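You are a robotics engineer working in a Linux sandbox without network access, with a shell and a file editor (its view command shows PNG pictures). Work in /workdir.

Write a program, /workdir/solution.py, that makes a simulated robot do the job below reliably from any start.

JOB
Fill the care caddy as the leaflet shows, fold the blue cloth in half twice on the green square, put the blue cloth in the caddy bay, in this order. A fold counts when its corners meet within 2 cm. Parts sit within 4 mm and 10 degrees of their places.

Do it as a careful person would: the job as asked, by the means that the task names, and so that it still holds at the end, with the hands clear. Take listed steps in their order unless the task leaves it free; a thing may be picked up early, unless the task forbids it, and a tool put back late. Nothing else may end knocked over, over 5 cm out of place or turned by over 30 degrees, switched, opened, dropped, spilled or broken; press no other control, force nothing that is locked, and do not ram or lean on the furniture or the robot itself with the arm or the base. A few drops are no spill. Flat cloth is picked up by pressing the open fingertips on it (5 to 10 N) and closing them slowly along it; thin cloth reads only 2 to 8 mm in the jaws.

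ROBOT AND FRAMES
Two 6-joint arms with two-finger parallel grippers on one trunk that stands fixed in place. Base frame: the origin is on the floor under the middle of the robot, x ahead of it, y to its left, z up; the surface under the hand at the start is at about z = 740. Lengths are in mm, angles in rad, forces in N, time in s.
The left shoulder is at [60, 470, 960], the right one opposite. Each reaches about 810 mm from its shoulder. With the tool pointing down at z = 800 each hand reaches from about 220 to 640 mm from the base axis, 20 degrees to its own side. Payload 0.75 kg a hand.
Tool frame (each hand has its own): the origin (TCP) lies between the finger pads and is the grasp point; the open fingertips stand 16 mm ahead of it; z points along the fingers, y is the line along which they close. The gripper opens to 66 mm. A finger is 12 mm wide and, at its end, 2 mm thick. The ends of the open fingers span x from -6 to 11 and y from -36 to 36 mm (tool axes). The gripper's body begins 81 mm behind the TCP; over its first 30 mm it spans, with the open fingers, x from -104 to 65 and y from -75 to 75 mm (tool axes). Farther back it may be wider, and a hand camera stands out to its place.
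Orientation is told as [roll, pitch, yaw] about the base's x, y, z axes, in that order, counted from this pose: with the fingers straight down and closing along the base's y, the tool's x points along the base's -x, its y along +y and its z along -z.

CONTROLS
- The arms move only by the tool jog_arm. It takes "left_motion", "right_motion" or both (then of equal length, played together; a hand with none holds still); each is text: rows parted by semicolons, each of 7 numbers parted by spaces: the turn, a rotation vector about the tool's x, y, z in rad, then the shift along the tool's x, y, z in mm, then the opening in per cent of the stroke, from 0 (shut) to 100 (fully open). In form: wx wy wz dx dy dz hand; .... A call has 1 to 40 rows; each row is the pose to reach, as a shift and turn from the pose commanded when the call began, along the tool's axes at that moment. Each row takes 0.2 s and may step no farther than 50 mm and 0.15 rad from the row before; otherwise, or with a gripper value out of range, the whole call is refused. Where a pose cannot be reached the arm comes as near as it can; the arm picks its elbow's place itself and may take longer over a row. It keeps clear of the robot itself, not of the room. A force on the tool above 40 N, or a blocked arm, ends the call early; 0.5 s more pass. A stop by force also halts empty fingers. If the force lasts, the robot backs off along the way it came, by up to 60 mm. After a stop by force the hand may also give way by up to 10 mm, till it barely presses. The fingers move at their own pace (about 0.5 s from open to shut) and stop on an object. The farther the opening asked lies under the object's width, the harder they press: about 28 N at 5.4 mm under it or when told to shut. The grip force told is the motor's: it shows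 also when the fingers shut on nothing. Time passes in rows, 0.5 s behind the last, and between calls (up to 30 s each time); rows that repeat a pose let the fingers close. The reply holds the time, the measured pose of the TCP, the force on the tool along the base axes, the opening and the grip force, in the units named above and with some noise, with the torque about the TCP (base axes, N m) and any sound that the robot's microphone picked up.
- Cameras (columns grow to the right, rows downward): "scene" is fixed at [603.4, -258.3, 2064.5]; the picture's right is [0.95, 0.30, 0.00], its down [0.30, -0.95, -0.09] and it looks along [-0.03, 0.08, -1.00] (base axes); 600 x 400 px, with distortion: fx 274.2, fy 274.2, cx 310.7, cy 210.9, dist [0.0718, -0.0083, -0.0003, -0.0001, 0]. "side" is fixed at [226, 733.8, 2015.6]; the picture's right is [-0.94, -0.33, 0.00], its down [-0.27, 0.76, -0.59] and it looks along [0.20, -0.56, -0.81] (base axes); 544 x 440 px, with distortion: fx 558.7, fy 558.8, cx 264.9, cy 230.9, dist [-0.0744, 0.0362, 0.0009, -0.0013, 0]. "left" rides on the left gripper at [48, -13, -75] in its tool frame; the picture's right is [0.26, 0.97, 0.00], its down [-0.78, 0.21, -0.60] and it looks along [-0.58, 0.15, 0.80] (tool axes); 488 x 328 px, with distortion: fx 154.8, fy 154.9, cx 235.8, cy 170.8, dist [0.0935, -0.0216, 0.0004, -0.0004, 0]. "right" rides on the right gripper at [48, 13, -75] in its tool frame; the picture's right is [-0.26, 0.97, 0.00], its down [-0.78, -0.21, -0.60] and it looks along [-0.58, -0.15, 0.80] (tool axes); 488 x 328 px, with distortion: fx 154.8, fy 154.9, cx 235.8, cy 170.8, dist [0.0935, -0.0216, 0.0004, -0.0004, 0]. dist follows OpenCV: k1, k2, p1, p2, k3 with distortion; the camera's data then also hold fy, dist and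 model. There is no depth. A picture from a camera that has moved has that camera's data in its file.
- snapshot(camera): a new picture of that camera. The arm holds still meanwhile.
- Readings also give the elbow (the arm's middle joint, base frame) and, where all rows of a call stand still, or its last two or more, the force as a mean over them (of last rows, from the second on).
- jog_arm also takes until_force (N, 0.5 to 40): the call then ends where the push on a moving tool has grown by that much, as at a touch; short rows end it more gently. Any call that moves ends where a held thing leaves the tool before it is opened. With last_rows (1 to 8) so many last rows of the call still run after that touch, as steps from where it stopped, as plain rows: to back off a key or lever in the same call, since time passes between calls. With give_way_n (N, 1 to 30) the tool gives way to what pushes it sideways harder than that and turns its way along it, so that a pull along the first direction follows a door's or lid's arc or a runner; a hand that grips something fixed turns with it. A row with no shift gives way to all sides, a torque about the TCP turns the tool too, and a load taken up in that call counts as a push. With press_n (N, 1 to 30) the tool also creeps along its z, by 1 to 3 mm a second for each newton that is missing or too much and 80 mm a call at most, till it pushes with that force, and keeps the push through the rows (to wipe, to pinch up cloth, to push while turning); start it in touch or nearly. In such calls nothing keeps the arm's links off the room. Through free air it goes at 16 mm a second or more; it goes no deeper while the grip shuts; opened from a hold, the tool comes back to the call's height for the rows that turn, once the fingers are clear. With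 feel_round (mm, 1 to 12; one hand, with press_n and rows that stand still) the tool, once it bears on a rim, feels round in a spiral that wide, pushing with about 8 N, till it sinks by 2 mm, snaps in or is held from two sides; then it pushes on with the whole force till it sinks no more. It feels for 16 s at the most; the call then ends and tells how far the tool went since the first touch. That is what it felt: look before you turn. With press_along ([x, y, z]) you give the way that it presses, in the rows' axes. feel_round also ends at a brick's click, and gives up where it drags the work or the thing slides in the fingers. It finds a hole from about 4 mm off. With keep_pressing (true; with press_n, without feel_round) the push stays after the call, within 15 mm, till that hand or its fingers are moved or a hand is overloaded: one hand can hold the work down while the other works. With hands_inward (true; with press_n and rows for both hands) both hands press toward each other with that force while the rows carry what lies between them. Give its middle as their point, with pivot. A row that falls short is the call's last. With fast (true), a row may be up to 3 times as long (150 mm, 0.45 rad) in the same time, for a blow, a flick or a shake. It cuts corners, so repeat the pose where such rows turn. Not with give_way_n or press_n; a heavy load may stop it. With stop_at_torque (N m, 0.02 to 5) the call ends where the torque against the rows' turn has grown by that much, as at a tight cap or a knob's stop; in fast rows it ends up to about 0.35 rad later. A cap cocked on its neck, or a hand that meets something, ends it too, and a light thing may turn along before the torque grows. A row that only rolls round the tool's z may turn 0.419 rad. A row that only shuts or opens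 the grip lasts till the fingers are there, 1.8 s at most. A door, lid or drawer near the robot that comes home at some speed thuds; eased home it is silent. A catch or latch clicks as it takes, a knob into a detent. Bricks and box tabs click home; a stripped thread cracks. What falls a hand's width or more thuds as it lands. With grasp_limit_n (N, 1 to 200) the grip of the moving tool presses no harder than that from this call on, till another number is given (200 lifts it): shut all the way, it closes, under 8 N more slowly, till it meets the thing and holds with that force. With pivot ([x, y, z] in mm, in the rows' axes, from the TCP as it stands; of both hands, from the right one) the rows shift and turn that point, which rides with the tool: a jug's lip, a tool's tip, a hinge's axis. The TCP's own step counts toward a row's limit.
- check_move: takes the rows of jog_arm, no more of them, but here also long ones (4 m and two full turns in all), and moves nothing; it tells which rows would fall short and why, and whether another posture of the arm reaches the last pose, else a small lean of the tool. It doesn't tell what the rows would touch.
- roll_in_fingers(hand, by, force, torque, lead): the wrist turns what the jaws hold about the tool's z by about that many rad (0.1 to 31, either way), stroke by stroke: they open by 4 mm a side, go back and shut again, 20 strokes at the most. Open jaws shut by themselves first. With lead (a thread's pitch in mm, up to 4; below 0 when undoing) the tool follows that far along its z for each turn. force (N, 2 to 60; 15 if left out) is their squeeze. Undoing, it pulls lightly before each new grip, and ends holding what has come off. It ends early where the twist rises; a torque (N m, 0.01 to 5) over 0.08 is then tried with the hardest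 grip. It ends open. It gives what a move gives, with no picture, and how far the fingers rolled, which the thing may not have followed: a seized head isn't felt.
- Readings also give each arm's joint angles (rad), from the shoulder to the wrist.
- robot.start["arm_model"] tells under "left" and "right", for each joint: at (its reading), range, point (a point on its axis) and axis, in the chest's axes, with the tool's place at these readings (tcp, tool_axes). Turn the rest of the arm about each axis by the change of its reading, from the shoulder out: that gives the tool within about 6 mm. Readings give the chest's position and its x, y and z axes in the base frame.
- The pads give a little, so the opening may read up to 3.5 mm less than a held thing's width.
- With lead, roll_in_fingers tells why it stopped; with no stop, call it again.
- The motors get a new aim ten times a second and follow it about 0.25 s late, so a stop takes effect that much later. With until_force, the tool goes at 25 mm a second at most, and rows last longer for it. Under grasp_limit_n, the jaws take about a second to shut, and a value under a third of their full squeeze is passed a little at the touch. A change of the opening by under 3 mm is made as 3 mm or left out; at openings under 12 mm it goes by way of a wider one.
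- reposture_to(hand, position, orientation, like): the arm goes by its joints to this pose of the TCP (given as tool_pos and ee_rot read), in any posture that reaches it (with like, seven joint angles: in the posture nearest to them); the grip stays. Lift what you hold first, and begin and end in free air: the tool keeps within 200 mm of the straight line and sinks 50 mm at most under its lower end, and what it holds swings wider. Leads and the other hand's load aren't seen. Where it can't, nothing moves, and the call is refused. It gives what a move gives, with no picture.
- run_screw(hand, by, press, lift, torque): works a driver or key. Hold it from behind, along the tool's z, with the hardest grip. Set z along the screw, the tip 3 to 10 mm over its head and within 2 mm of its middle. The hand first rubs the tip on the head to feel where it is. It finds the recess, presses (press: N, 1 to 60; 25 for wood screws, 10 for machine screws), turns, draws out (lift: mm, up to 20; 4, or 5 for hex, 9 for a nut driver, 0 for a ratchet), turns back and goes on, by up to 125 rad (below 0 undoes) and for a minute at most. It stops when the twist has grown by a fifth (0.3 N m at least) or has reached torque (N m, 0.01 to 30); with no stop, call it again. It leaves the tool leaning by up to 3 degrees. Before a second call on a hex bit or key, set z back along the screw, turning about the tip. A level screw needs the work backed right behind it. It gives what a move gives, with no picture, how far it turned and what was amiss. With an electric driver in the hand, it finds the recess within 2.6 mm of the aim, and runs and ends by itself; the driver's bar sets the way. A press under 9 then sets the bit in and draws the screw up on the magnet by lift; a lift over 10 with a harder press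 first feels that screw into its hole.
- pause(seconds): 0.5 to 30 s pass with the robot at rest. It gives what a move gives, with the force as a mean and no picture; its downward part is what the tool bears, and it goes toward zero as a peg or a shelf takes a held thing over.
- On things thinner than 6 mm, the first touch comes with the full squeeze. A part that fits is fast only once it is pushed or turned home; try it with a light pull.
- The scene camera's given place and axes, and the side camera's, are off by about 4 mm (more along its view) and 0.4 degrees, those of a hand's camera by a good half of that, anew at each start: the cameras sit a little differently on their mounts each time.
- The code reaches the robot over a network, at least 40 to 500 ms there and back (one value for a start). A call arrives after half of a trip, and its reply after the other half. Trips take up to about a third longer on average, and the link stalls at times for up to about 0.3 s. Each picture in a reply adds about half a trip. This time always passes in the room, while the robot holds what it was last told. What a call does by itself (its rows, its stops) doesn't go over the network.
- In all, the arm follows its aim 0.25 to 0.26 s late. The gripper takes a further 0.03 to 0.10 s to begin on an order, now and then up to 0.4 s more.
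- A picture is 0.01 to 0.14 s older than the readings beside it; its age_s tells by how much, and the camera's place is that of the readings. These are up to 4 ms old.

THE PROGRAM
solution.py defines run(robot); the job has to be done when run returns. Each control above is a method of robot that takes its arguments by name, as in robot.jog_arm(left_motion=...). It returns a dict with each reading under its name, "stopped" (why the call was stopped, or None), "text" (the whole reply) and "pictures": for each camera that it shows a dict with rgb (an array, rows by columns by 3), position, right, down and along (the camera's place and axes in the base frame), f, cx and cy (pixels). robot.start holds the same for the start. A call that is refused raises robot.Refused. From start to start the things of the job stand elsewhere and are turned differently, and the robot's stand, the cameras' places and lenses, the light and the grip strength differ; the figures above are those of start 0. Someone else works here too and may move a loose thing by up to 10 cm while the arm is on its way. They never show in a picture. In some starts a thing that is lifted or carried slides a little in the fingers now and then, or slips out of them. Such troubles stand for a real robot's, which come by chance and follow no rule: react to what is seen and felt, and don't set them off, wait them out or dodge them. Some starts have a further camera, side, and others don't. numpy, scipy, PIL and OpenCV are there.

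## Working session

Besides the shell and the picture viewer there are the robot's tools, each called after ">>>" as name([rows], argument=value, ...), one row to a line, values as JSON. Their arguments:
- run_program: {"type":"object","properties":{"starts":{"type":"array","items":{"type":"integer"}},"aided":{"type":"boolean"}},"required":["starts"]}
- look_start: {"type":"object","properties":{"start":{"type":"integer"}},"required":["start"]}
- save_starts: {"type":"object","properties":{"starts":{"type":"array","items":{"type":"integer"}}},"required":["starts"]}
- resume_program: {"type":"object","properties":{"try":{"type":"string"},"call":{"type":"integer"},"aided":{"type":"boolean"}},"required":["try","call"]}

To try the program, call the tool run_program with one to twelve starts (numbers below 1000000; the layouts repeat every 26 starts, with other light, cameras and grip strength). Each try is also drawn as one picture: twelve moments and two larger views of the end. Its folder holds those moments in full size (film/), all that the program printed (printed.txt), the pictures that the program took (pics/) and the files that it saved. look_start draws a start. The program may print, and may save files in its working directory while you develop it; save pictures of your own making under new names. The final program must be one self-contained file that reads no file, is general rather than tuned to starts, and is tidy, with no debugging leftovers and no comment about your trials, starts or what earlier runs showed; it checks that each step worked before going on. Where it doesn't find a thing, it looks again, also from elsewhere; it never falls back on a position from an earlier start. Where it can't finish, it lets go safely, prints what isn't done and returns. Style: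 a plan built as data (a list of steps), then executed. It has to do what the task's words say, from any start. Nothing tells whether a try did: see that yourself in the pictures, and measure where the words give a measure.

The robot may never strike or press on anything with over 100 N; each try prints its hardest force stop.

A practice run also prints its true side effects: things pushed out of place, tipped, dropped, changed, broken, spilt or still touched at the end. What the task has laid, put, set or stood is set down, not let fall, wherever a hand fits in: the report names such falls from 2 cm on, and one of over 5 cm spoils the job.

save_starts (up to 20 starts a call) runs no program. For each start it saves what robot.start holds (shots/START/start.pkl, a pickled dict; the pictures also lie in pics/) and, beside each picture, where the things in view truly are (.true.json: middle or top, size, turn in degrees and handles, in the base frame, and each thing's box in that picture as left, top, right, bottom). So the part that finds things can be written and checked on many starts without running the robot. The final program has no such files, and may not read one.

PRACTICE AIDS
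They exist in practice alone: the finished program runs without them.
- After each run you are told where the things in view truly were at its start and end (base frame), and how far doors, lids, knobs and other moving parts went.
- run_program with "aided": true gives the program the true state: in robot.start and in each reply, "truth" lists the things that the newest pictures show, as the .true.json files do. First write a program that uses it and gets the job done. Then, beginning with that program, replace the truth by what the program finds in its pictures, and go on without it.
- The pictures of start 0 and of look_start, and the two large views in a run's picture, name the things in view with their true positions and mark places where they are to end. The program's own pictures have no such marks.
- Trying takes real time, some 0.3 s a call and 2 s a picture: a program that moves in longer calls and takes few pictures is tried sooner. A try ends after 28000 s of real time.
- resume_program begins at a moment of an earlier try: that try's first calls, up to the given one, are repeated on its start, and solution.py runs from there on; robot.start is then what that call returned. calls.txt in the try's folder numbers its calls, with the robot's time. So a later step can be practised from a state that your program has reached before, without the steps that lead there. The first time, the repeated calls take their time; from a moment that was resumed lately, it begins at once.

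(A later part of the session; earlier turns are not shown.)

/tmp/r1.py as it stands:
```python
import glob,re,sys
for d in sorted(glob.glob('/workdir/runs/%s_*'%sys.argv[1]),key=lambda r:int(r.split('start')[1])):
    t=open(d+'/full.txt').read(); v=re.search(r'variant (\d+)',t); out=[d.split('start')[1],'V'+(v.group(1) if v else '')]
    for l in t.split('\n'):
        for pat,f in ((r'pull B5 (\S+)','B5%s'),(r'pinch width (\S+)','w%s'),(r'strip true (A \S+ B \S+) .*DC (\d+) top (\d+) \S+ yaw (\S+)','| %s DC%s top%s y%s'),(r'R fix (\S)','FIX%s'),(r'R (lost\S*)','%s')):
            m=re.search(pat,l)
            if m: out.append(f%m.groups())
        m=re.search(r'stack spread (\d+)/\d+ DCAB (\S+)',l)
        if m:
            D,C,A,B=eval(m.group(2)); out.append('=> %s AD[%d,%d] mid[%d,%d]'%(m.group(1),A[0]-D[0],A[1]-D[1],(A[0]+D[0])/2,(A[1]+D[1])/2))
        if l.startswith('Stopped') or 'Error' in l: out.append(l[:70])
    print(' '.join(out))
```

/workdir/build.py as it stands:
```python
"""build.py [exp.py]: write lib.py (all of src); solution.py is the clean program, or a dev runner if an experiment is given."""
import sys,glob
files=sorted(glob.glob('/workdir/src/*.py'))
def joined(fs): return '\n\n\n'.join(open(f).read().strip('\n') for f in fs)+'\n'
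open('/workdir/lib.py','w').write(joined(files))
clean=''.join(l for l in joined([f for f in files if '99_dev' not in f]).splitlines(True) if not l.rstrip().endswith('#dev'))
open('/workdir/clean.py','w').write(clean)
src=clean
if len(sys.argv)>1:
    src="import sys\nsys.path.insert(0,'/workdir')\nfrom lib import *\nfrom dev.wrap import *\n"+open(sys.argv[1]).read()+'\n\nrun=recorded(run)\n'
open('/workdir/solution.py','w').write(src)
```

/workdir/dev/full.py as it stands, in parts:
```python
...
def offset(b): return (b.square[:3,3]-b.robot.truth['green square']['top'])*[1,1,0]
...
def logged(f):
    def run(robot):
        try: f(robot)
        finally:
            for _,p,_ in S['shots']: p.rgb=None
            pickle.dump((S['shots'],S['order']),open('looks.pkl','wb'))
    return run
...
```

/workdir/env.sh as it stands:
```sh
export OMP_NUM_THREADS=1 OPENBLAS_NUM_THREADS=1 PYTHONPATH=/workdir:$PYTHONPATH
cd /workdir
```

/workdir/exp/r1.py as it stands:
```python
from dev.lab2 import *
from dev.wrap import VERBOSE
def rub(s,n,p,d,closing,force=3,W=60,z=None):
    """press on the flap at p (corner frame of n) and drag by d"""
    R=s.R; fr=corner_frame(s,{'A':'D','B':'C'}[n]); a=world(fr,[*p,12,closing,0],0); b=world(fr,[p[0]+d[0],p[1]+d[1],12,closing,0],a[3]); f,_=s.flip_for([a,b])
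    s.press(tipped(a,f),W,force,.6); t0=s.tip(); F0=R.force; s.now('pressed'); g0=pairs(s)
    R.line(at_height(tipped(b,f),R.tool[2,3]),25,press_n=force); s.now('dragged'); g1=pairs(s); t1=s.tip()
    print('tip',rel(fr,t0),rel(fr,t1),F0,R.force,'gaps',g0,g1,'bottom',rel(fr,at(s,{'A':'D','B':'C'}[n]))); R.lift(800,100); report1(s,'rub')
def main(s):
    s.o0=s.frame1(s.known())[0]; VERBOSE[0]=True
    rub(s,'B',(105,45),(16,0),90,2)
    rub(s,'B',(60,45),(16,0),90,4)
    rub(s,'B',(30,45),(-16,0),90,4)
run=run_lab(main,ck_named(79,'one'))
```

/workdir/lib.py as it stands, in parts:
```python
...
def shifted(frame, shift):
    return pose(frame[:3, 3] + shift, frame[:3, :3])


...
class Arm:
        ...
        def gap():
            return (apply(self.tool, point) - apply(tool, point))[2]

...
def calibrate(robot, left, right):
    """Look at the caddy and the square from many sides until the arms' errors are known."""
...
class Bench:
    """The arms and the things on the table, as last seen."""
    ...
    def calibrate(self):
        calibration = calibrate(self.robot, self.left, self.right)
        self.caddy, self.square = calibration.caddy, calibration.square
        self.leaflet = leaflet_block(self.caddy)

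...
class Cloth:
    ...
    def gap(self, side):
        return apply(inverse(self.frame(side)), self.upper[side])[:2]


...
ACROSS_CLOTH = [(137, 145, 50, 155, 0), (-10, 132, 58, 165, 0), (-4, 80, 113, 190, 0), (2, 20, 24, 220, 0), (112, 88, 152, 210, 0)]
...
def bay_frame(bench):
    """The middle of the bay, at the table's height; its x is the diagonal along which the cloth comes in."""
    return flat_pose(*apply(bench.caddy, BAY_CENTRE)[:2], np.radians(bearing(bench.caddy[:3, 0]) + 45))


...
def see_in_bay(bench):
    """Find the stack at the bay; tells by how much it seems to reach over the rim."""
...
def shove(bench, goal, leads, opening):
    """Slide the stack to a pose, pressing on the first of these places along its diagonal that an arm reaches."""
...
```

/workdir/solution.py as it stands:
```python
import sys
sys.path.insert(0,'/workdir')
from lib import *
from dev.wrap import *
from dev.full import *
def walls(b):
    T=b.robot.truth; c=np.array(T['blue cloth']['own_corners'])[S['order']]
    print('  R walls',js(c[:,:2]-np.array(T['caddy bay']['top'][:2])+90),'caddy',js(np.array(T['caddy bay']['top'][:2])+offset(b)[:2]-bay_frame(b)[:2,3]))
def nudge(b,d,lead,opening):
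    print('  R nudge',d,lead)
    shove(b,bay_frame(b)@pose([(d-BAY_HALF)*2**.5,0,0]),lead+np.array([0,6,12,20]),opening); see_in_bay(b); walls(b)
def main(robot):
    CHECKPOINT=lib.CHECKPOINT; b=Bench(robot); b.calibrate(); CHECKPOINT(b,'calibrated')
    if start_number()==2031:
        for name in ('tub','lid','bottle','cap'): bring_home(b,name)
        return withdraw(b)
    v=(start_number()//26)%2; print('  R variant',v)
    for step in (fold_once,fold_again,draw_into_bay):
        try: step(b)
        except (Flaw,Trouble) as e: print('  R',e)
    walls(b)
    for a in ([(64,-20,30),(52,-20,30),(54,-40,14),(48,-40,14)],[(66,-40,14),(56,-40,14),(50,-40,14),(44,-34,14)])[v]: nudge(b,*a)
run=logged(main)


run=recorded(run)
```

>>> run_program(starts=[2031,1612,1614,1617,1619,1620,1638,1640,1643,1645,1646], aided=true)

```text
start 2031: the program ran to its end; ended at 580 s after 348 calls; force stops 0; side effects: none; picture: runs/131_start2031/film.png
truly, at the start (base frame, mm): grease tub middle [311.0, 142.0, 764.0], turned -124.0 degrees; oil bottle middle [391.0, -232.0, 785.0], turned 50.0 degrees; red nozzle brush middle [348.0, -130.0, 793.0], turned -111.0 degrees; yellow nozzle brush middle [337.0, -313.0, 793.0], turned -102.0 degrees; purple nozzle brush middle [382.0, -90.0, 793.0], turned -91.0 degrees; grease tub lid middle [307.0, 19.0, 746.0], turned 144.0 degrees; blue cloth middle [551.0, -256.0, 745.0], its own corners [[380.0, -168.0, 741.0], [443.0, -418.0, 741.0], [719.0, -353.0, 741.0], [635.0, -87.0, 744.0]], 99% lying open; green square top [577.0, -665.0, 740.0], turned 90.0 degrees; caddy bay top [512.0, -50.0, 744.0], turned 90.0 degrees; care caddy middle [512.0, 5.0, 750.0], turned -90.0 degrees
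truly, at the end (base frame, mm): grease tub middle [558.0, 122.0, 768.0], turned -112.0 degrees; oil bottle middle [468.0, 123.0, 789.0], turned 110.0 degrees; red nozzle brush middle [348.0, -130.0, 793.0], turned -111.0 degrees; yellow nozzle brush middle [303.0, 101.0, 793.0], turned -66.0 degrees; purple nozzle brush middle [382.0, -90.0, 793.0], turned -91.0 degrees; grease tub lid middle [558.0, 122.0, 791.0], turned 168.0 degrees; oil bottle cap middle [468.0, 123.0, 827.0], turned -134.0 degrees; blue cloth middle [476.0, -530.0, 741.0], its own corners [[336.0, -383.0, 741.0], [327.0, -660.0, 741.0], [609.0, -674.0, 741.0], [616.0, -394.0, 743.0]], 100% lying open; green square top [577.0, -665.0, 740.0], turned 90.0 degrees; caddy bay top [512.0, -50.0, 744.0], turned 90.0 degrees; seal tin middle [472.0, 568.0, 750.0], turned -78.0 degrees; fuse carton middle [562.0, 563.0, 750.0], turned -96.0 degrees; white spares box right side middle [572.0, 671.0, 741.0], turned to -0.0 degrees (shut 90.0, open 0.0); filter cartridge middle [652.0, 568.0, 750.0], turned -90.0 degrees; white spares box front wall middle [480.0, 778.0, 741.0], turned to -0.0 degrees (shut 90.0, open 0.0)
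truly, parts that move: white spares box right front ear turns from 90 (shut) to 0 (open) degrees: -0 at the start, -0 to -0 on the way, -0 at the end; white spares box right side turns from 90 (shut) to 0 (open) degrees: -0 at the start, -0 to -0 on the way, -0 at the end; white spares box inner wall turns from 90 (shut) to 0 (open) degrees: -0 at the start, -0 to -0 on the way, -0 at the end; white spares box wall top turns from 90 (shut) to 0 (open) degrees: -0 at the start, -0 to -0 on the way, -0 at the end; white spares box front wall turns from 90 (shut) to 0 (open) degrees: -0 at the start, -0 to -0 on the way, -0 at the end
RETRY bottle [ 1.7 -1.6 16.7]
RETRY bottle [ 2.3 -2.1 16.6]

start 1612: the program ran to its end; ended at 560 s after 228 calls; force stops 0; side effects: none; picture: runs/131_start1612/film.png
truly, at the start (base frame, mm): grease tub middle [353.0, 278.0, 764.0], turned -93.0 degrees; oil bottle middle [391.0, -51.0, 786.0], turned -162.0 degrees; red nozzle brush middle [297.0, -61.0, 793.0], turned -71.0 degrees; yellow nozzle brush middle [362.0, -158.0, 795.0], turned -90.0 degrees; purple nozzle brush middle [375.0, 31.0, 793.0], turned -76.0 degrees; grease tub lid middle [324.0, 187.0, 746.0], turned 103.0 degrees; oil bottle cap middle [316.0, -163.0, 749.0], turned -60.0 degrees; blue cloth middle [496.0, -157.0, 741.0], its own corners [[338.0, -28.0, 741.0], [365.0, -307.0, 741.0], [647.0, -282.0, 741.0], [617.0, -3.0, 743.0]], 100% lying open; green square top [577.0, -515.0, 740.0], turned 90.0 degrees; caddy bay top [512.0, 100.0, 744.0], turned 90.0 degrees; care caddy middle [512.0, 155.0, 750.0], turned -90.0 degrees
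truly, at the end (base frame, mm): grease tub middle [353.0, 278.0, 764.0], turned -93.0 degrees; oil bottle middle [558.0, 73.0, 757.0], turned -93.0 degrees; red nozzle brush middle [297.0, -61.0, 793.0], turned -71.0 degrees; yellow nozzle brush middle [304.0, -278.0, 750.0], turned -79.0 degrees; purple nozzle brush middle [380.0, 138.0, 750.0], turned -60.0 degrees; grease tub lid middle [324.0, 187.0, 746.0], turned 103.0 degrees; oil bottle cap middle [294.0, -12.0, 749.0], turned -41.0 degrees; blue cloth middle [482.0, 59.0, 745.0], its own corners [[664.0, 85.0, 741.0], [399.0, 137.0, 741.0], [381.0, 140.0, 741.0], [414.0, 48.0, 744.0]], 42% lying open; green square top [577.0, -515.0, 740.0], turned 90.0 degrees; caddy bay top [619.0, 246.0, 744.0], turned 116.0 degrees; care caddy middle [595.0, 295.0, 750.0], turned -64.0 degrees

start 1614: the program ran to its end; ended at 443 s after 183 calls; force stops 0; side effects: none; picture: runs/131_start1614/film.png
truly, at the start (base frame, mm): grease tub middle [373.0, 237.0, 764.0], turned 151.0 degrees; oil bottle middle [304.0, 66.0, 785.0], turned 139.0 degrees; red nozzle brush middle [290.0, -78.0, 793.0], turned -102.0 degrees; yellow nozzle brush middle [313.0, -134.0, 793.0], turned -98.0 degrees; purple nozzle brush middle [417.0, -84.0, 795.0], turned -79.0 degrees; grease tub lid middle [318.0, 147.0, 746.0], turned -174.0 degrees; oil bottle cap middle [352.0, 51.0, 749.0], turned -167.0 degrees; blue cloth middle [545.0, -183.0, 741.0], its own corners [[396.0, -41.0, 741.0], [402.0, -319.0, 741.0], [685.0, -320.0, 741.0], [678.0, -40.0, 743.0]], 100% lying open; green square top [577.0, -565.0, 740.0], turned 90.0 degrees; caddy bay top [512.0, 50.0, 744.0], turned 90.0 degrees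; care caddy middle [512.0, 105.0, 750.0], turned -90.0 degrees
truly, at the end (base frame, mm): grease tub middle [373.0, 237.0, 764.0], turned 151.0 degrees; oil bottle middle [304.0, 66.0, 785.0], turned 139.0 degrees; red nozzle brush middle [288.0, -77.0, 793.0], turned -101.0 degrees; yellow nozzle brush middle [301.0, -36.0, 750.0], turned 50.0 degrees; purple nozzle brush middle [423.0, -117.0, 750.0], turned -128.0 degrees; grease tub lid middle [318.0, 147.0, 746.0], turned -174.0 degrees; oil bottle cap middle [352.0, 51.0, 749.0], turned -167.0 degrees; blue cloth middle [489.0, 18.0, 751.0], its own corners [[424.0, -46.0, 772.0], [427.0, -42.0, 745.0], [442.0, -45.0, 745.0], [434.0, -45.0, 759.0]], 26% lying open; green square top [577.0, -565.0, 740.0], turned 90.0 degrees; caddy bay top [516.0, 47.0, 744.0], turned 91.0 degrees; care caddy middle [515.0, 102.0, 750.0], turned -89.0 degrees
truly, parts that move: white spares box right front ear turns from 90 (shut) to 0 (open) degrees: -0 at the start, -0 to -0 on the way, -0 at the end

start 1617: the program ran to its end; ended at 379 s after 177 calls; force stops 0; side effects: none; picture: runs/131_start1617/film.png
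truly, at the start (base frame, mm): grease tub middle [309.0, 216.0, 764.0], turned 100.0 degrees; oil bottle middle [394.0, -87.0, 785.0], turned 147.0 degrees; red nozzle brush middle [308.0, -86.0, 793.0], turned -75.0 degrees; yellow nozzle brush middle [391.0, -194.0, 793.0], turned -64.0 degrees; purple nozzle brush middle [361.0, 33.0, 793.0], turned -57.0 degrees; grease tub lid middle [294.0, 75.0, 746.0], turned 90.0 degrees; oil bottle cap middle [338.0, -228.0, 749.0], turned 133.0 degrees; blue cloth middle [576.0, -181.0, 741.0], its own corners [[425.0, -46.0, 751.0], [438.0, -324.0, 741.0], [721.0, -313.0, 741.0], [704.0, -33.0, 743.0]], 100% lying open; green square top [577.0, -565.0, 740.0], turned 90.0 degrees; caddy bay top [512.0, 50.0, 744.0], turned 90.0 degrees; care caddy middle [512.0, 105.0, 750.0], turned -90.0 degrees
truly, at the end (base frame, mm): grease tub middle [309.0, 216.0, 764.0], turned 100.0 degrees; oil bottle middle [441.0, -65.0, 756.0], turned 110.0 degrees; red nozzle brush middle [311.0, -60.0, 793.0], turned -39.0 degrees; yellow nozzle brush middle [449.0, -104.0, 750.0], turned -89.0 degrees; purple nozzle brush middle [361.0, 33.0, 793.0], turned -57.0 degrees; grease tub lid middle [294.0, 75.0, 746.0], turned 90.0 degrees; oil bottle cap middle [385.0, -78.0, 749.0], turned -141.0 degrees; blue cloth middle [488.0, 20.0, 750.0], its own corners [[422.0, -39.0, 768.0], [427.0, -40.0, 745.0], [444.0, -40.0, 747.0], [447.0, -40.0, 762.0]], 26% lying open; green square top [577.0, -565.0, 740.0], turned 90.0 degrees; caddy bay top [512.0, 50.0, 744.0], turned 90.0 degrees; care caddy middle [512.0, 105.0, 750.0], turned -90.0 degrees; caddy leaflet middle [839.0, 41.0, 873.0], turned -87.0 degrees
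truly, parts that move: white spares box right front ear turns from 90 (shut) to 0 (open) degrees: -0 at the start, -0 to -0 on the way, -0 at the end

start 1619: the program ran to its end; ended at 456 s after 201 calls; force stops 0; side effects: none; picture: runs/131_start1619/film.png
truly, at the start (base frame, mm): grease tub middle [356.0, 228.0, 764.0], turned 39.0 degrees; oil bottle middle [407.0, 60.0, 785.0], turned 23.0 degrees; red nozzle brush middle [392.0, -102.0, 793.0], turned -92.0 degrees; yellow nozzle brush middle [427.0, -226.0, 793.0], turned -94.0 degrees; purple nozzle brush middle [388.0, -36.0, 793.0], turned -79.0 degrees; grease tub lid middle [385.0, 130.0, 746.0], turned -162.0 degrees; oil bottle cap middle [409.0, -152.0, 749.0], turned 113.0 degrees; blue cloth middle [618.0, -195.0, 741.0], its own corners [[468.0, -53.0, 741.0], [476.0, -334.0, 741.0], [759.0, -332.0, 741.0], [752.0, -51.0, 743.0]], 100% lying open; green square top [627.0, -565.0, 740.0], turned 90.0 degrees; caddy bay top [562.0, 50.0, 744.0], turned 90.0 degrees; care caddy middle [562.0, 105.0, 750.0], turned -90.0 degrees
truly, at the end (base frame, mm): grease tub middle [356.0, 228.0, 764.0], turned 39.0 degrees; oil bottle middle [407.0, 60.0, 785.0], turned 23.0 degrees; red nozzle brush middle [457.0, 5.0, 750.0], turned -3.0 degrees; yellow nozzle brush middle [528.0, -55.0, 750.0], turned 90.0 degrees; purple nozzle brush middle [387.0, -19.0, 793.0], turned -34.0 degrees; grease tub lid middle [385.0, 130.0, 746.0], turned -162.0 degrees; oil bottle cap middle [462.0, -57.0, 749.0], turned -97.0 degrees; blue cloth middle [536.0, 22.0, 749.0], its own corners [[464.0, -33.0, 767.0], [479.0, -40.0, 745.0], [486.0, -39.0, 747.0], [494.0, -40.0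, 760.0]], 27% lying open; green square top [627.0, -565.0, 740.0], turned 90.0 degrees; caddy bay top [562.0, 50.0, 744.0], turned 90.0 degrees; care caddy middle [562.0, 105.0, 750.0], turned -90.0 degrees
truly, parts that move: white spares box right front ear turns from 90 (shut) to 0 (open) degrees: -0 at the start, -0 to -0 on the way, -0 at the end

start 1620: the program ran to its end; ended at 432 s after 178 calls; force stops 0; side effects: none; picture: runs/131_start1620/film.png
truly, at the start (base frame, mm): grease tub middle [379.0, 282.0, 764.0], turned 115.0 degrees; oil bottle middle [372.0, -158.0, 785.0], turned 141.0 degrees; red nozzle brush middle [346.0, 0.0, 793.0], turned -84.0 degrees; yellow nozzle brush middle [412.0, -78.0, 793.0], turned -108.0 degrees; purple nozzle brush middle [459.0, -55.0, 793.0], turned -61.0 degrees; grease tub lid middle [375.0, 120.0, 746.0], turned 73.0 degrees; oil bottle cap middle [383.0, 200.0, 749.0], turned 123.0 degrees; blue cloth middle [621.0, -150.0, 741.0], its own corners [[481.0, 2.0, 741.0], [470.0, -280.0, 741.0], [753.0, -295.0, 741.0], [764.0, -15.0, 743.0]], 100% lying open; green square top [627.0, -515.0, 740.0], turned 90.0 degrees; caddy bay top [562.0, 100.0, 744.0], turned 90.0 degrees
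truly, at the end (base frame, mm): grease tub middle [379.0, 282.0, 764.0], turned 115.0 degrees; oil bottle middle [352.0, -106.0, 785.0], turned -155.0 degrees; red nozzle brush middle [346.0, 0.0, 793.0], turned -84.0 degrees; yellow nozzle brush middle [437.0, 57.0, 750.0], turned 24.0 degrees; purple nozzle brush middle [537.0, -34.0, 750.0], turned 54.0 degrees; grease tub lid middle [375.0, 120.0, 746.0], turned 73.0 degrees; oil bottle cap middle [383.0, 200.0, 749.0], turned 123.0 degrees; blue cloth middle [538.0, 72.0, 750.0], its own corners [[475.0, 10.0, 767.0], [485.0, 10.0, 745.0], [491.0, 10.0, 746.0], [482.0, 10.0, 755.0]], 26% lying open; green square top [627.0, -515.0, 740.0], turned 90.0 degrees; caddy bay top [562.0, 100.0, 744.0], turned 90.0 degrees; care caddy middle [562.0, 155.0, 750.0], turned -90.0 degrees; caddy leaflet middle [875.0, 64.0, 873.0], turned -94.0 degrees

start 1638: the program ran to its end; ended at 481 s after 223 calls; force stops 0; side effects: none; picture: runs/131_start1638/film.png
truly, at the start (base frame, mm): grease tub middle [353.0, 278.0, 764.0], turned -93.0 degrees; oil bottle middle [391.0, -51.0, 786.0], turned -162.0 degrees; red nozzle brush middle [297.0, -61.0, 793.0], turned -71.0 degrees; yellow nozzle brush middle [362.0, -158.0, 795.0], turned -90.0 degrees; purple nozzle brush middle [375.0, 31.0, 793.0], turned -76.0 degrees; grease tub lid middle [324.0, 187.0, 746.0], turned 103.0 degrees; oil bottle cap middle [316.0, -163.0, 749.0], turned -60.0 degrees; blue cloth middle [496.0, -157.0, 741.0], its own corners [[338.0, -28.0, 741.0], [365.0, -307.0, 741.0], [647.0, -282.0, 741.0], [617.0, -3.0, 743.0]], 100% lying open; green square top [577.0, -515.0, 740.0], turned 90.0 degrees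; caddy bay top [512.0, 100.0, 744.0], turned 90.0 degrees; care caddy middle [512.0, 155.0, 750.0], turned -90.0 degrees
truly, at the end (base frame, mm): grease tub middle [353.0, 278.0, 764.0], turned -93.0 degrees; oil bottle middle [461.0, -497.0, 756.0], turned -33.0 degrees; red nozzle brush middle [294.0, -57.0, 793.0], turned -68.0 degrees; yellow nozzle brush middle [261.0, -298.0, 750.0], turned 105.0 degrees; purple nozzle brush middle [375.0, 32.0, 793.0], turned -75.0 degrees; grease tub lid middle [324.0, 187.0, 746.0], turned 103.0 degrees; oil bottle cap middle [310.0, 3.0, 749.0], turned 98.0 degrees; blue cloth middle [487.0, 72.0, 753.0], its own corners [[433.0, 125.0, 763.0], [422.0, 132.0, 746.0], [422.0, 125.0, 748.0], [437.0, 100.0, 772.0]], 23% lying open; green square top [577.0, -515.0, 740.0], turned 90.0 degrees; caddy bay top [512.0, 100.0, 744.0], turned 90.0 degrees; care caddy middle [512.0, 155.0, 750.0], turned -90.0 degrees

start 1640: the program ran to its end; ended at 428 s after 199 calls; force stops 0; side effects: none; picture: runs/131_start1640/film.png
truly, at the start (base frame, mm): grease tub middle [373.0, 237.0, 764.0], turned 151.0 degrees; oil bottle middle [304.0, 66.0, 785.0], turned 139.0 degrees; red nozzle brush middle [290.0, -78.0, 793.0], turned -102.0 degrees; yellow nozzle brush middle [313.0, -134.0, 793.0], turned -98.0 degrees; purple nozzle brush middle [417.0, -84.0, 795.0], turned -79.0 degrees; grease tub lid middle [318.0, 147.0, 746.0], turned -174.0 degrees; oil bottle cap middle [352.0, 51.0, 749.0], turned -167.0 degrees; blue cloth middle [545.0, -183.0, 741.0], its own corners [[396.0, -41.0, 741.0], [402.0, -319.0, 741.0], [685.0, -320.0, 741.0], [678.0, -40.0, 743.0]], 100% lying open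; green square top [577.0, -565.0, 740.0], turned 90.0 degrees; caddy bay top [512.0, 50.0, 744.0], turned 90.0 degrees; care caddy middle [512.0, 105.0, 750.0], turned -90.0 degrees
truly, at the end (base frame, mm): grease tub middle [373.0, 237.0, 764.0], turned 151.0 degrees; oil bottle middle [304.0, 66.0, 785.0], turned 139.0 degrees; red nozzle brush middle [290.0, -78.0, 793.0], turned -102.0 degrees; yellow nozzle brush middle [309.0, 18.0, 750.0], turned 102.0 degrees; purple nozzle brush middle [472.0, -59.0, 750.0], turned 91.0 degrees; grease tub lid middle [318.0, 147.0, 746.0], turned -174.0 degrees; oil bottle cap middle [348.0, 53.0, 749.0], turned 174.0 degrees; blue cloth middle [489.0, 17.0, 750.0], its own corners [[427.0, -48.0, 762.0], [427.0, -42.0, 745.0], [451.0, -45.0, 745.0], [433.0, -44.0, 758.0]], 26% lying open; green square top [577.0, -565.0, 740.0], turned 90.0 degrees; caddy bay top [515.0, 46.0, 744.0], turned 91.0 degrees; care caddy middle [514.0, 101.0, 750.0], turned -89.0 degrees
truly, parts that move: white spares box right front ear turns from 90 (shut) to 0 (open) degrees: -0 at the start, -0 to -0 on the way, -0 at the end

start 1643: the program ran to its end; ended at 412 s after 189 calls; force stops 0; side effects: none; picture: runs/131_start1643/film.png
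truly, at the start (base frame, mm): grease tub middle [310.0, 216.0, 764.0], turned 100.0 degrees; oil bottle middle [394.0, -87.0, 785.0], turned 147.0 degrees; red nozzle brush middle [308.0, -87.0, 793.0], turned -75.0 degrees; yellow nozzle brush middle [391.0, -194.0, 793.0], turned -64.0 degrees; purple nozzle brush middle [361.0, 33.0, 793.0], turned -57.0 degrees; grease tub lid middle [294.0, 75.0, 746.0], turned 90.0 degrees; oil bottle cap middle [338.0, -228.0, 749.0], turned 133.0 degrees; blue cloth middle [576.0, -182.0, 741.0], its own corners [[425.0, -46.0, 751.0], [438.0, -324.0, 741.0], [720.0, -314.0, 741.0], [704.0, -33.0, 743.0]], 100% lying open; green square top [577.0, -565.0, 740.0], turned 90.0 degrees; caddy bay top [512.0, 50.0, 744.0], turned 90.0 degrees; care caddy middle [512.0, 105.0, 750.0], turned -90.0 degrees
truly, at the end (base frame, mm): grease tub middle [310.0, 216.0, 764.0], turned 100.0 degrees; oil bottle middle [494.0, -61.0, 785.0], turned 167.0 degrees; red nozzle brush middle [308.0, -84.0, 793.0], turned -72.0 degrees; yellow nozzle brush middle [511.0, -90.0, 750.0], turned -95.0 degrees; purple nozzle brush middle [361.0, 33.0, 793.0], turned -57.0 degrees; grease tub lid middle [294.0, 75.0, 746.0], turned 90.0 degrees; oil bottle cap middle [404.0, -29.0, 749.0], turned 81.0 degrees; blue cloth middle [487.0, 17.0, 753.0], its own corners [[446.0, -40.0, 751.0], [435.0, -35.0, 745.0], [438.0, -40.0, 745.0], [422.0, -40.0, 766.0]], 25% lying open; green square top [577.0, -565.0, 740.0], turned 90.0 degrees; caddy bay top [512.0, 50.0, 744.0], turned 90.0 degrees; care caddy middle [512.0, 105.0, 750.0], turned -90.0 degrees
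truly, parts that move: white spares box right front ear turns from 90 (shut) to 0 (open) degrees: -0 at the start, -0 to -0 on the way, -0 at the end

start 1645: the program ran to its end; ended at 471 s after 186 calls; force stops 0; side effects: none; picture: runs/131_start1645/film.png
truly, at the start (base frame, mm): grease tub middle [356.0, 228.0, 764.0], turned 39.0 degrees; oil bottle middle [407.0, 61.0, 785.0], turned 23.0 degrees; red nozzle brush middle [393.0, -102.0, 793.0], turned -92.0 degrees; yellow nozzle brush middle [428.0, -225.0, 793.0], turned -94.0 degrees; purple nozzle brush middle [388.0, -36.0, 793.0], turned -79.0 degrees; grease tub lid middle [385.0, 130.0, 746.0], turned -162.0 degrees; oil bottle cap middle [409.0, -152.0, 749.0], turned 113.0 degrees; blue cloth middle [618.0, -195.0, 741.0], its own corners [[468.0, -53.0, 741.0], [476.0, -334.0, 741.0], [759.0, -331.0, 741.0], [752.0, -50.0, 743.0]], 100% lying open; green square top [627.0, -565.0, 740.0], turned 90.0 degrees; caddy bay top [562.0, 50.0, 744.0], turned 90.0 degrees; care caddy middle [562.0, 105.0, 750.0], turned -90.0 degrees
truly, at the end (base frame, mm): grease tub middle [356.0, 228.0, 764.0], turned 39.0 degrees; oil bottle middle [407.0, 61.0, 785.0], turned 23.0 degrees; red nozzle brush middle [379.0, -38.0, 750.0], turned 59.0 degrees; yellow nozzle brush middle [508.0, -55.0, 750.0], turned 95.0 degrees; purple nozzle brush middle [417.0, 14.0, 750.0], turned -36.0 degrees; grease tub lid middle [385.0, 130.0, 746.0], turned -162.0 degrees; oil bottle cap middle [440.0, -76.0, 749.0], turned 136.0 degrees; blue cloth middle [537.0, 22.0, 750.0], its own corners [[474.0, -39.0, 764.0], [487.0, -40.0, 745.0], [491.0, -40.0, 747.0], [484.0, -38.0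, 760.0]], 26% lying open; green square top [627.0, -565.0, 740.0], turned 90.0 degrees; caddy bay top [562.0, 50.0, 744.0], turned 90.0 degrees; care caddy middle [562.0, 105.0, 750.0], turned -90.0 degrees
truly, parts that move: white spares box right front ear turns from 90 (shut) to 0 (open) degrees: -0 at the start, -0 to -0 on the way, -0 at the end

start 1646: the program ran to its end; ended at 417 s after 185 calls; force stops 0; side effects: none; picture: runs/131_start1646/film.png
truly, at the start (base frame, mm): grease tub middle [379.0, 282.0, 764.0], turned 115.0 degrees; oil bottle middle [372.0, -158.0, 785.0], turned 141.0 degrees; red nozzle brush middle [346.0, 0.0, 793.0], turned -84.0 degrees; yellow nozzle brush middle [412.0, -78.0, 793.0], turned -108.0 degrees; purple nozzle brush middle [459.0, -55.0, 793.0], turned -61.0 degrees; grease tub lid middle [375.0, 120.0, 746.0], turned 73.0 degrees; oil bottle cap middle [383.0, 200.0, 749.0], turned 123.0 degrees; blue cloth middle [621.0, -150.0, 741.0], its own corners [[481.0, 1.0, 741.0], [470.0, -280.0, 741.0], [753.0, -296.0, 741.0], [764.0, -15.0, 743.0]], 100% lying open; green square top [627.0, -515.0, 740.0], turned 90.0 degrees; caddy bay top [562.0, 100.0, 744.0], turned 90.0 degrees; care caddy middle [562.0, 155.0, 750.0], turned -90.0 degrees
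truly, at the end (base frame, mm): grease tub middle [379.0, 282.0, 764.0], turned 115.0 degrees; oil bottle middle [364.0, -145.0, 785.0], turned 162.0 degrees; red nozzle brush middle [346.0, 0.0, 793.0], turned -84.0 degrees; yellow nozzle brush middle [429.0, 59.0, 750.0], turned 28.0 degrees; purple nozzle brush middle [544.0, -7.0, 750.0], turned -90.0 degrees; grease tub lid middle [375.0, 120.0, 746.0], turned 73.0 degrees; oil bottle cap middle [383.0, 200.0, 749.0], turned 123.0 degrees; blue cloth middle [531.0, 69.0, 751.0], its own corners [[489.0, 7.0, 764.0], [470.0, 8.0, 745.0], [501.0, 8.0, 746.0], [479.0, 23.0, 766.0]], 26% lying open; green square top [627.0, -515.0, 740.0], turned 90.0 degrees; caddy bay top [559.0, 98.0, 744.0], turned 89.0 degrees; care caddy middle [560.0, 153.0, 750.0], turned -91.0 degrees; caddy leaflet middle [875.0, 64.0, 873.0], turned -94.0 degrees
```

```bash
cd /workdir && . ./env.sh; python /tmp/r1.py 131 | cut -c1-110; for s in 1614 1617 1619 1620 1640 1643 1645 1646; do echo == $s; grep -E "R (walls|stack)" runs/131_start$s/full.txt | grep -B1 walls | grep -v "^--" | awk '/stack/{printf "%s ",$4} /walls/{print $3,$5}'; done; awk '/move cap left/{p=1} p' runs/131_start2031/full.txt | grep -E "move|caddy|in hand|lowered|pushed|RETRY"; grep -c "move cap" runs/131_start2031/full.txt
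```

```text
1612 V0 w1.8 | A [-49,49] B [-8,-31] DC280 top30 y-11 w2.0 => 297 AD[-121,-195] mid[127,110] w1.3 => 297 AD[-8
1614 V0 w2.0 | A [-4,17] B [16,-13] DC280 top38 y-9 w3.0 => 32 AD[-6,14] mid[9,-11] w7.9 => 22 AD[0,0] mid[-2,
1617 V0 w1.9 | A [21,5] B [13,2] DC282 top19 y6 w2.6 => 15 AD[14,-5] mid[-1,1] w4.1 => 19 AD[20,-3] mid[0,0] =
1619 V0 w1.9 | A [19,3] B [8,6] DC283 top17 y6 | A [19,3] B [8,5] DC281 top17 y6 w3.1 => 18 AD[16,-6] mid[2,-1
1620 V0 w2.0 | A [3,9] B [5,-4] DC282 top18 y1 w2.5 => 8 AD[-6,3] mid[3,1] w8.2 => 10 AD[2,2] mid[-7,-3] => 15
1638 V1 w2.1 | A [11,10] B [8,-2] DC280 top47 y-6 w2.9 lost | A [20,4] B [7,-2] DC270 top34 y-8 w2.5 => 75 AD[
1640 V1 w1.6 | A [-1,14] B [21,-14] DC279 top27 y-6 w3.0 => 23 AD[-9,16] mid[-2,0] w6.2 => 24 AD[-5,12] mid[-4
1643 V1 w2.0 | A [-15,15] B [-6,-8] DC281 top17 y-2 w2.1 => 28 AD[-26,11] mid[-6,-4] w6.1 => 28 AD[-14,12] mid
1645 V1 w2.0 | A [3,7] B [0,-3] DC282 top19 y-1 w2.8 => 9 AD[-6,4] mid[5,0] w8.5 => 8 AD[-4,-4] mid[4,1] => 7 
1646 V1 w1.8 | A [3,15] B [22,-13] DC281 top20 y1 w3.9 => 36 AD[0,4] mid[26,8] w5.1 => 38 AD[-12,8] mid[18,2] 
2031 V
== 1614
22/22 [[18,20],[13,28],[22,17],[31,16]] [5,-8]
17/17 [[2,5],[2,12],[5,2],[14,0]] [5,-8]
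15/23 [[-1,-2],[2,6],[5,-2],[14,-2]] [5,-8]
16/30 [[-1,-1],[2,3],[7,-2],[15,-2]] [5,-8]
18/32 [[-2,-3],[1,1],[8,-2],[16,-2]] [5,-8]
== 1617
20/24 [[16,17],[17,16],[35,12],[32,16]] [0,-4]
23/27 [[1,7],[1,5],[23,0],[17,4]] [0,-4]
23/29 [[0,0],[0,0],[23,0],[17,0]] [0,-4]
25/28 [[0,1],[3,0],[25,0],[19,0]] [0,-4]
25/30 [[0,1],[5,0],[25,0],[22,0]] [0,-4]
== 1619
23/25 [[8,20],[12,8],[29,10],[22,11]] [1,-2]
24/24 [[0,14],[3,2],[21,3],[12,5]] [1,-2]
27/27 [[-5,9],[5,0],[20,0],[11,2]] [1,-2]
30/31 [[-8,9],[5,0],[21,0],[11,1]] [1,-2]
31/32 [[-8,7],[7,0],[22,0],[14,1]] [1,-2]
== 1620
15/19 [[20,8],[29,6],[27,7],[35,5]] [-6,-2]
16/19 [[2,3],[12,1],[10,1],[18,0]] [-6,-2]
19/25 [[-1,0],[13,0],[11,0],[18,0]] [-6,-2]
18/25 [[1,0],[13,0],[11,0],[19,0]] [-6,-2]
16/26 [[3,0],[13,0],[10,0],[19,0]] [-6,-2]
== 1640
25/26 [[21,21],[11,29],[16,28],[34,18]] [5,-9]
24/24 [[12,3],[4,11],[8,8],[25,0]] [5,-9]
24/24 [[7,-2],[2,6],[5,0],[25,-2]] [5,-9]
25/30 [[3,-3],[2,4],[5,4],[26,-2]] [5,-9]
24/30 [[2,-4],[2,2],[8,0],[26,-1]] [3,-10]
== 1643
35/37 [[49,13],[34,39],[15,23],[32,15]] [0,-4]
33/36 [[42,0],[26,17],[9,2],[27,0]] [0,-4]
25/29 [[33,0],[19,13],[8,0],[28,0]] [0,-4]
29/31 [[29,0],[15,6],[0,0],[23,0]] [0,-4]
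24/28 [[24,0],[13,5],[0,0],[16,0]] [0,-4]
== 1645
7/14 [[27,20],[20,19],[23,21],[24,14]] [1,-1]
8/14 [[18,7],[12,5],[13,8],[16,1]] [1,-1]
4/19 [[15,4],[13,1],[16,3],[17,0]] [1,-1]
12/19 [[9,2],[15,0],[14,1],[21,0]] [1,-1]
17/24 [[2,1],[15,0],[12,2],[19,0]] [1,-1]
== 1646
38/44 [[49,24],[11,24],[46,40],[35,13]] [-6,-3]
36/39 [[38,9],[2,8],[31,26],[25,0]] [-6,-3]
32/36 [[33,2],[1,0],[22,20],[29,0]] [-6,-3]
29/32 [[28,0],[1,0],[15,18],[30,0]] [-6,-3]
31/33 [[20,-1],[1,0],[10,15],[32,0]] [-7,-3]
  move cap left cost 76 [289.1   6.3 749. ] tilt 0
   in hand [ 0.6  0.2 -0.6] [ 0.  -1.9 -0.1]
  move cap left cost 75 [465.4 125.8 814. ] tilt 75
   in hand [ 0.1  0.  -0.6] [ 0.   0.9 -0. ]
   caddy 0.24 [-2.4  0.3 -2.3] [-0.1  0.1  0.3]
   caddy 0.41 [1.1 0.  0.3] [-0.1  0.4 -1.4]
   lowered [ 0.8 -2.3  3. ] [-5.5  9.6 11.9]
   pushed [-0.4 -2.8  2.2] [-6.7  7.8 12.6]
3
```

View /workdir/runs/131_start1612/film.png

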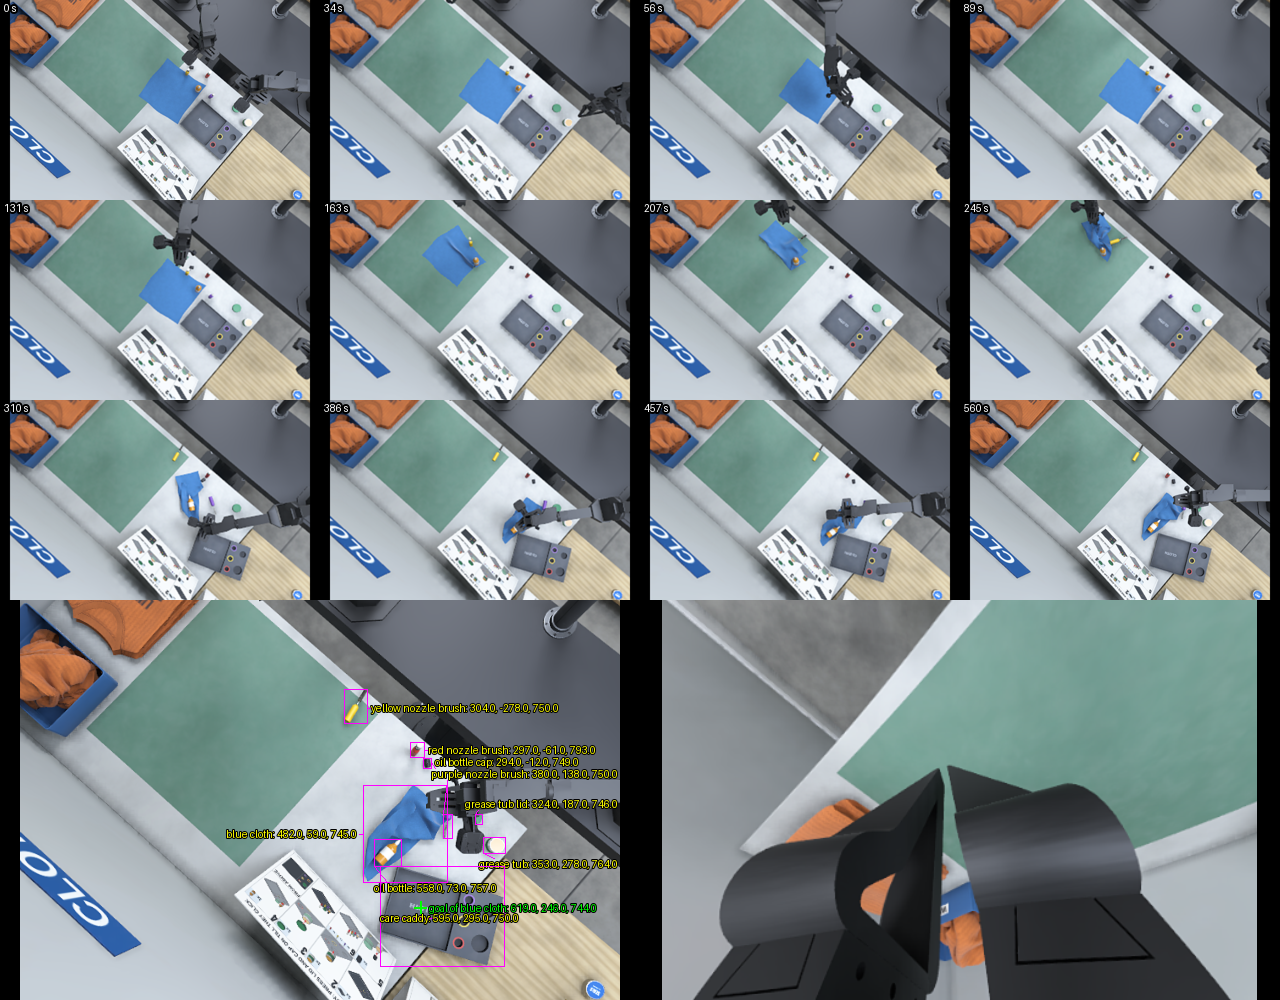

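```bash
cd /workdir && . ./env.sh; cat > exp/q3.py <<'EOF'
from dev.full import *
lib.ACROSS_CLOTH[2]=(2,80,113,190,0); lib.ACROSS_CLOTH[3]=(10,20,24,220,0)
def walls(b):
    T=b.robot.truth; c=np.array(T['blue cloth']['own_corners'])[S['order']]
    print('  R walls',js(c[:,:2]-np.array(T['caddy bay']['top'][:2])+90),'caddy',js(np.array(T['caddy bay']['top'][:2])+offset(b)[:2]-bay_frame(b)[:2,3]))
def nudge(b,u,v,lead,opening):
    print('  R nudge',u,v,lead)
    shove(b,shifted(bay_frame(b),b.caddy[:3,:3]@[u-90,v-90,0]),lead+np.array([0,10,20]),opening); see_in_bay(b); walls(b)
def main(robot):
    CHECKPOINT=lib.CHECKPOINT; b=Bench(robot); b.calibrate(); CHECKPOINT(b,'calibrated')
    for step in (fold_once,fold_again,draw_into_bay):
        try: step(b)
        except (Flaw,Trouble) as e: print('  R',e)
        if step is fold_once and b.cloth.gap(0)[0]<7: return
    walls(b)
    for u,v in ((62,56),(115,60),(124,60),(132,58)): nudge(b,u,v,-20,30)
run=logged(main)
EOF
python build.py exp/q3.py; python -c "import solution"
```

```text
(no output)
```

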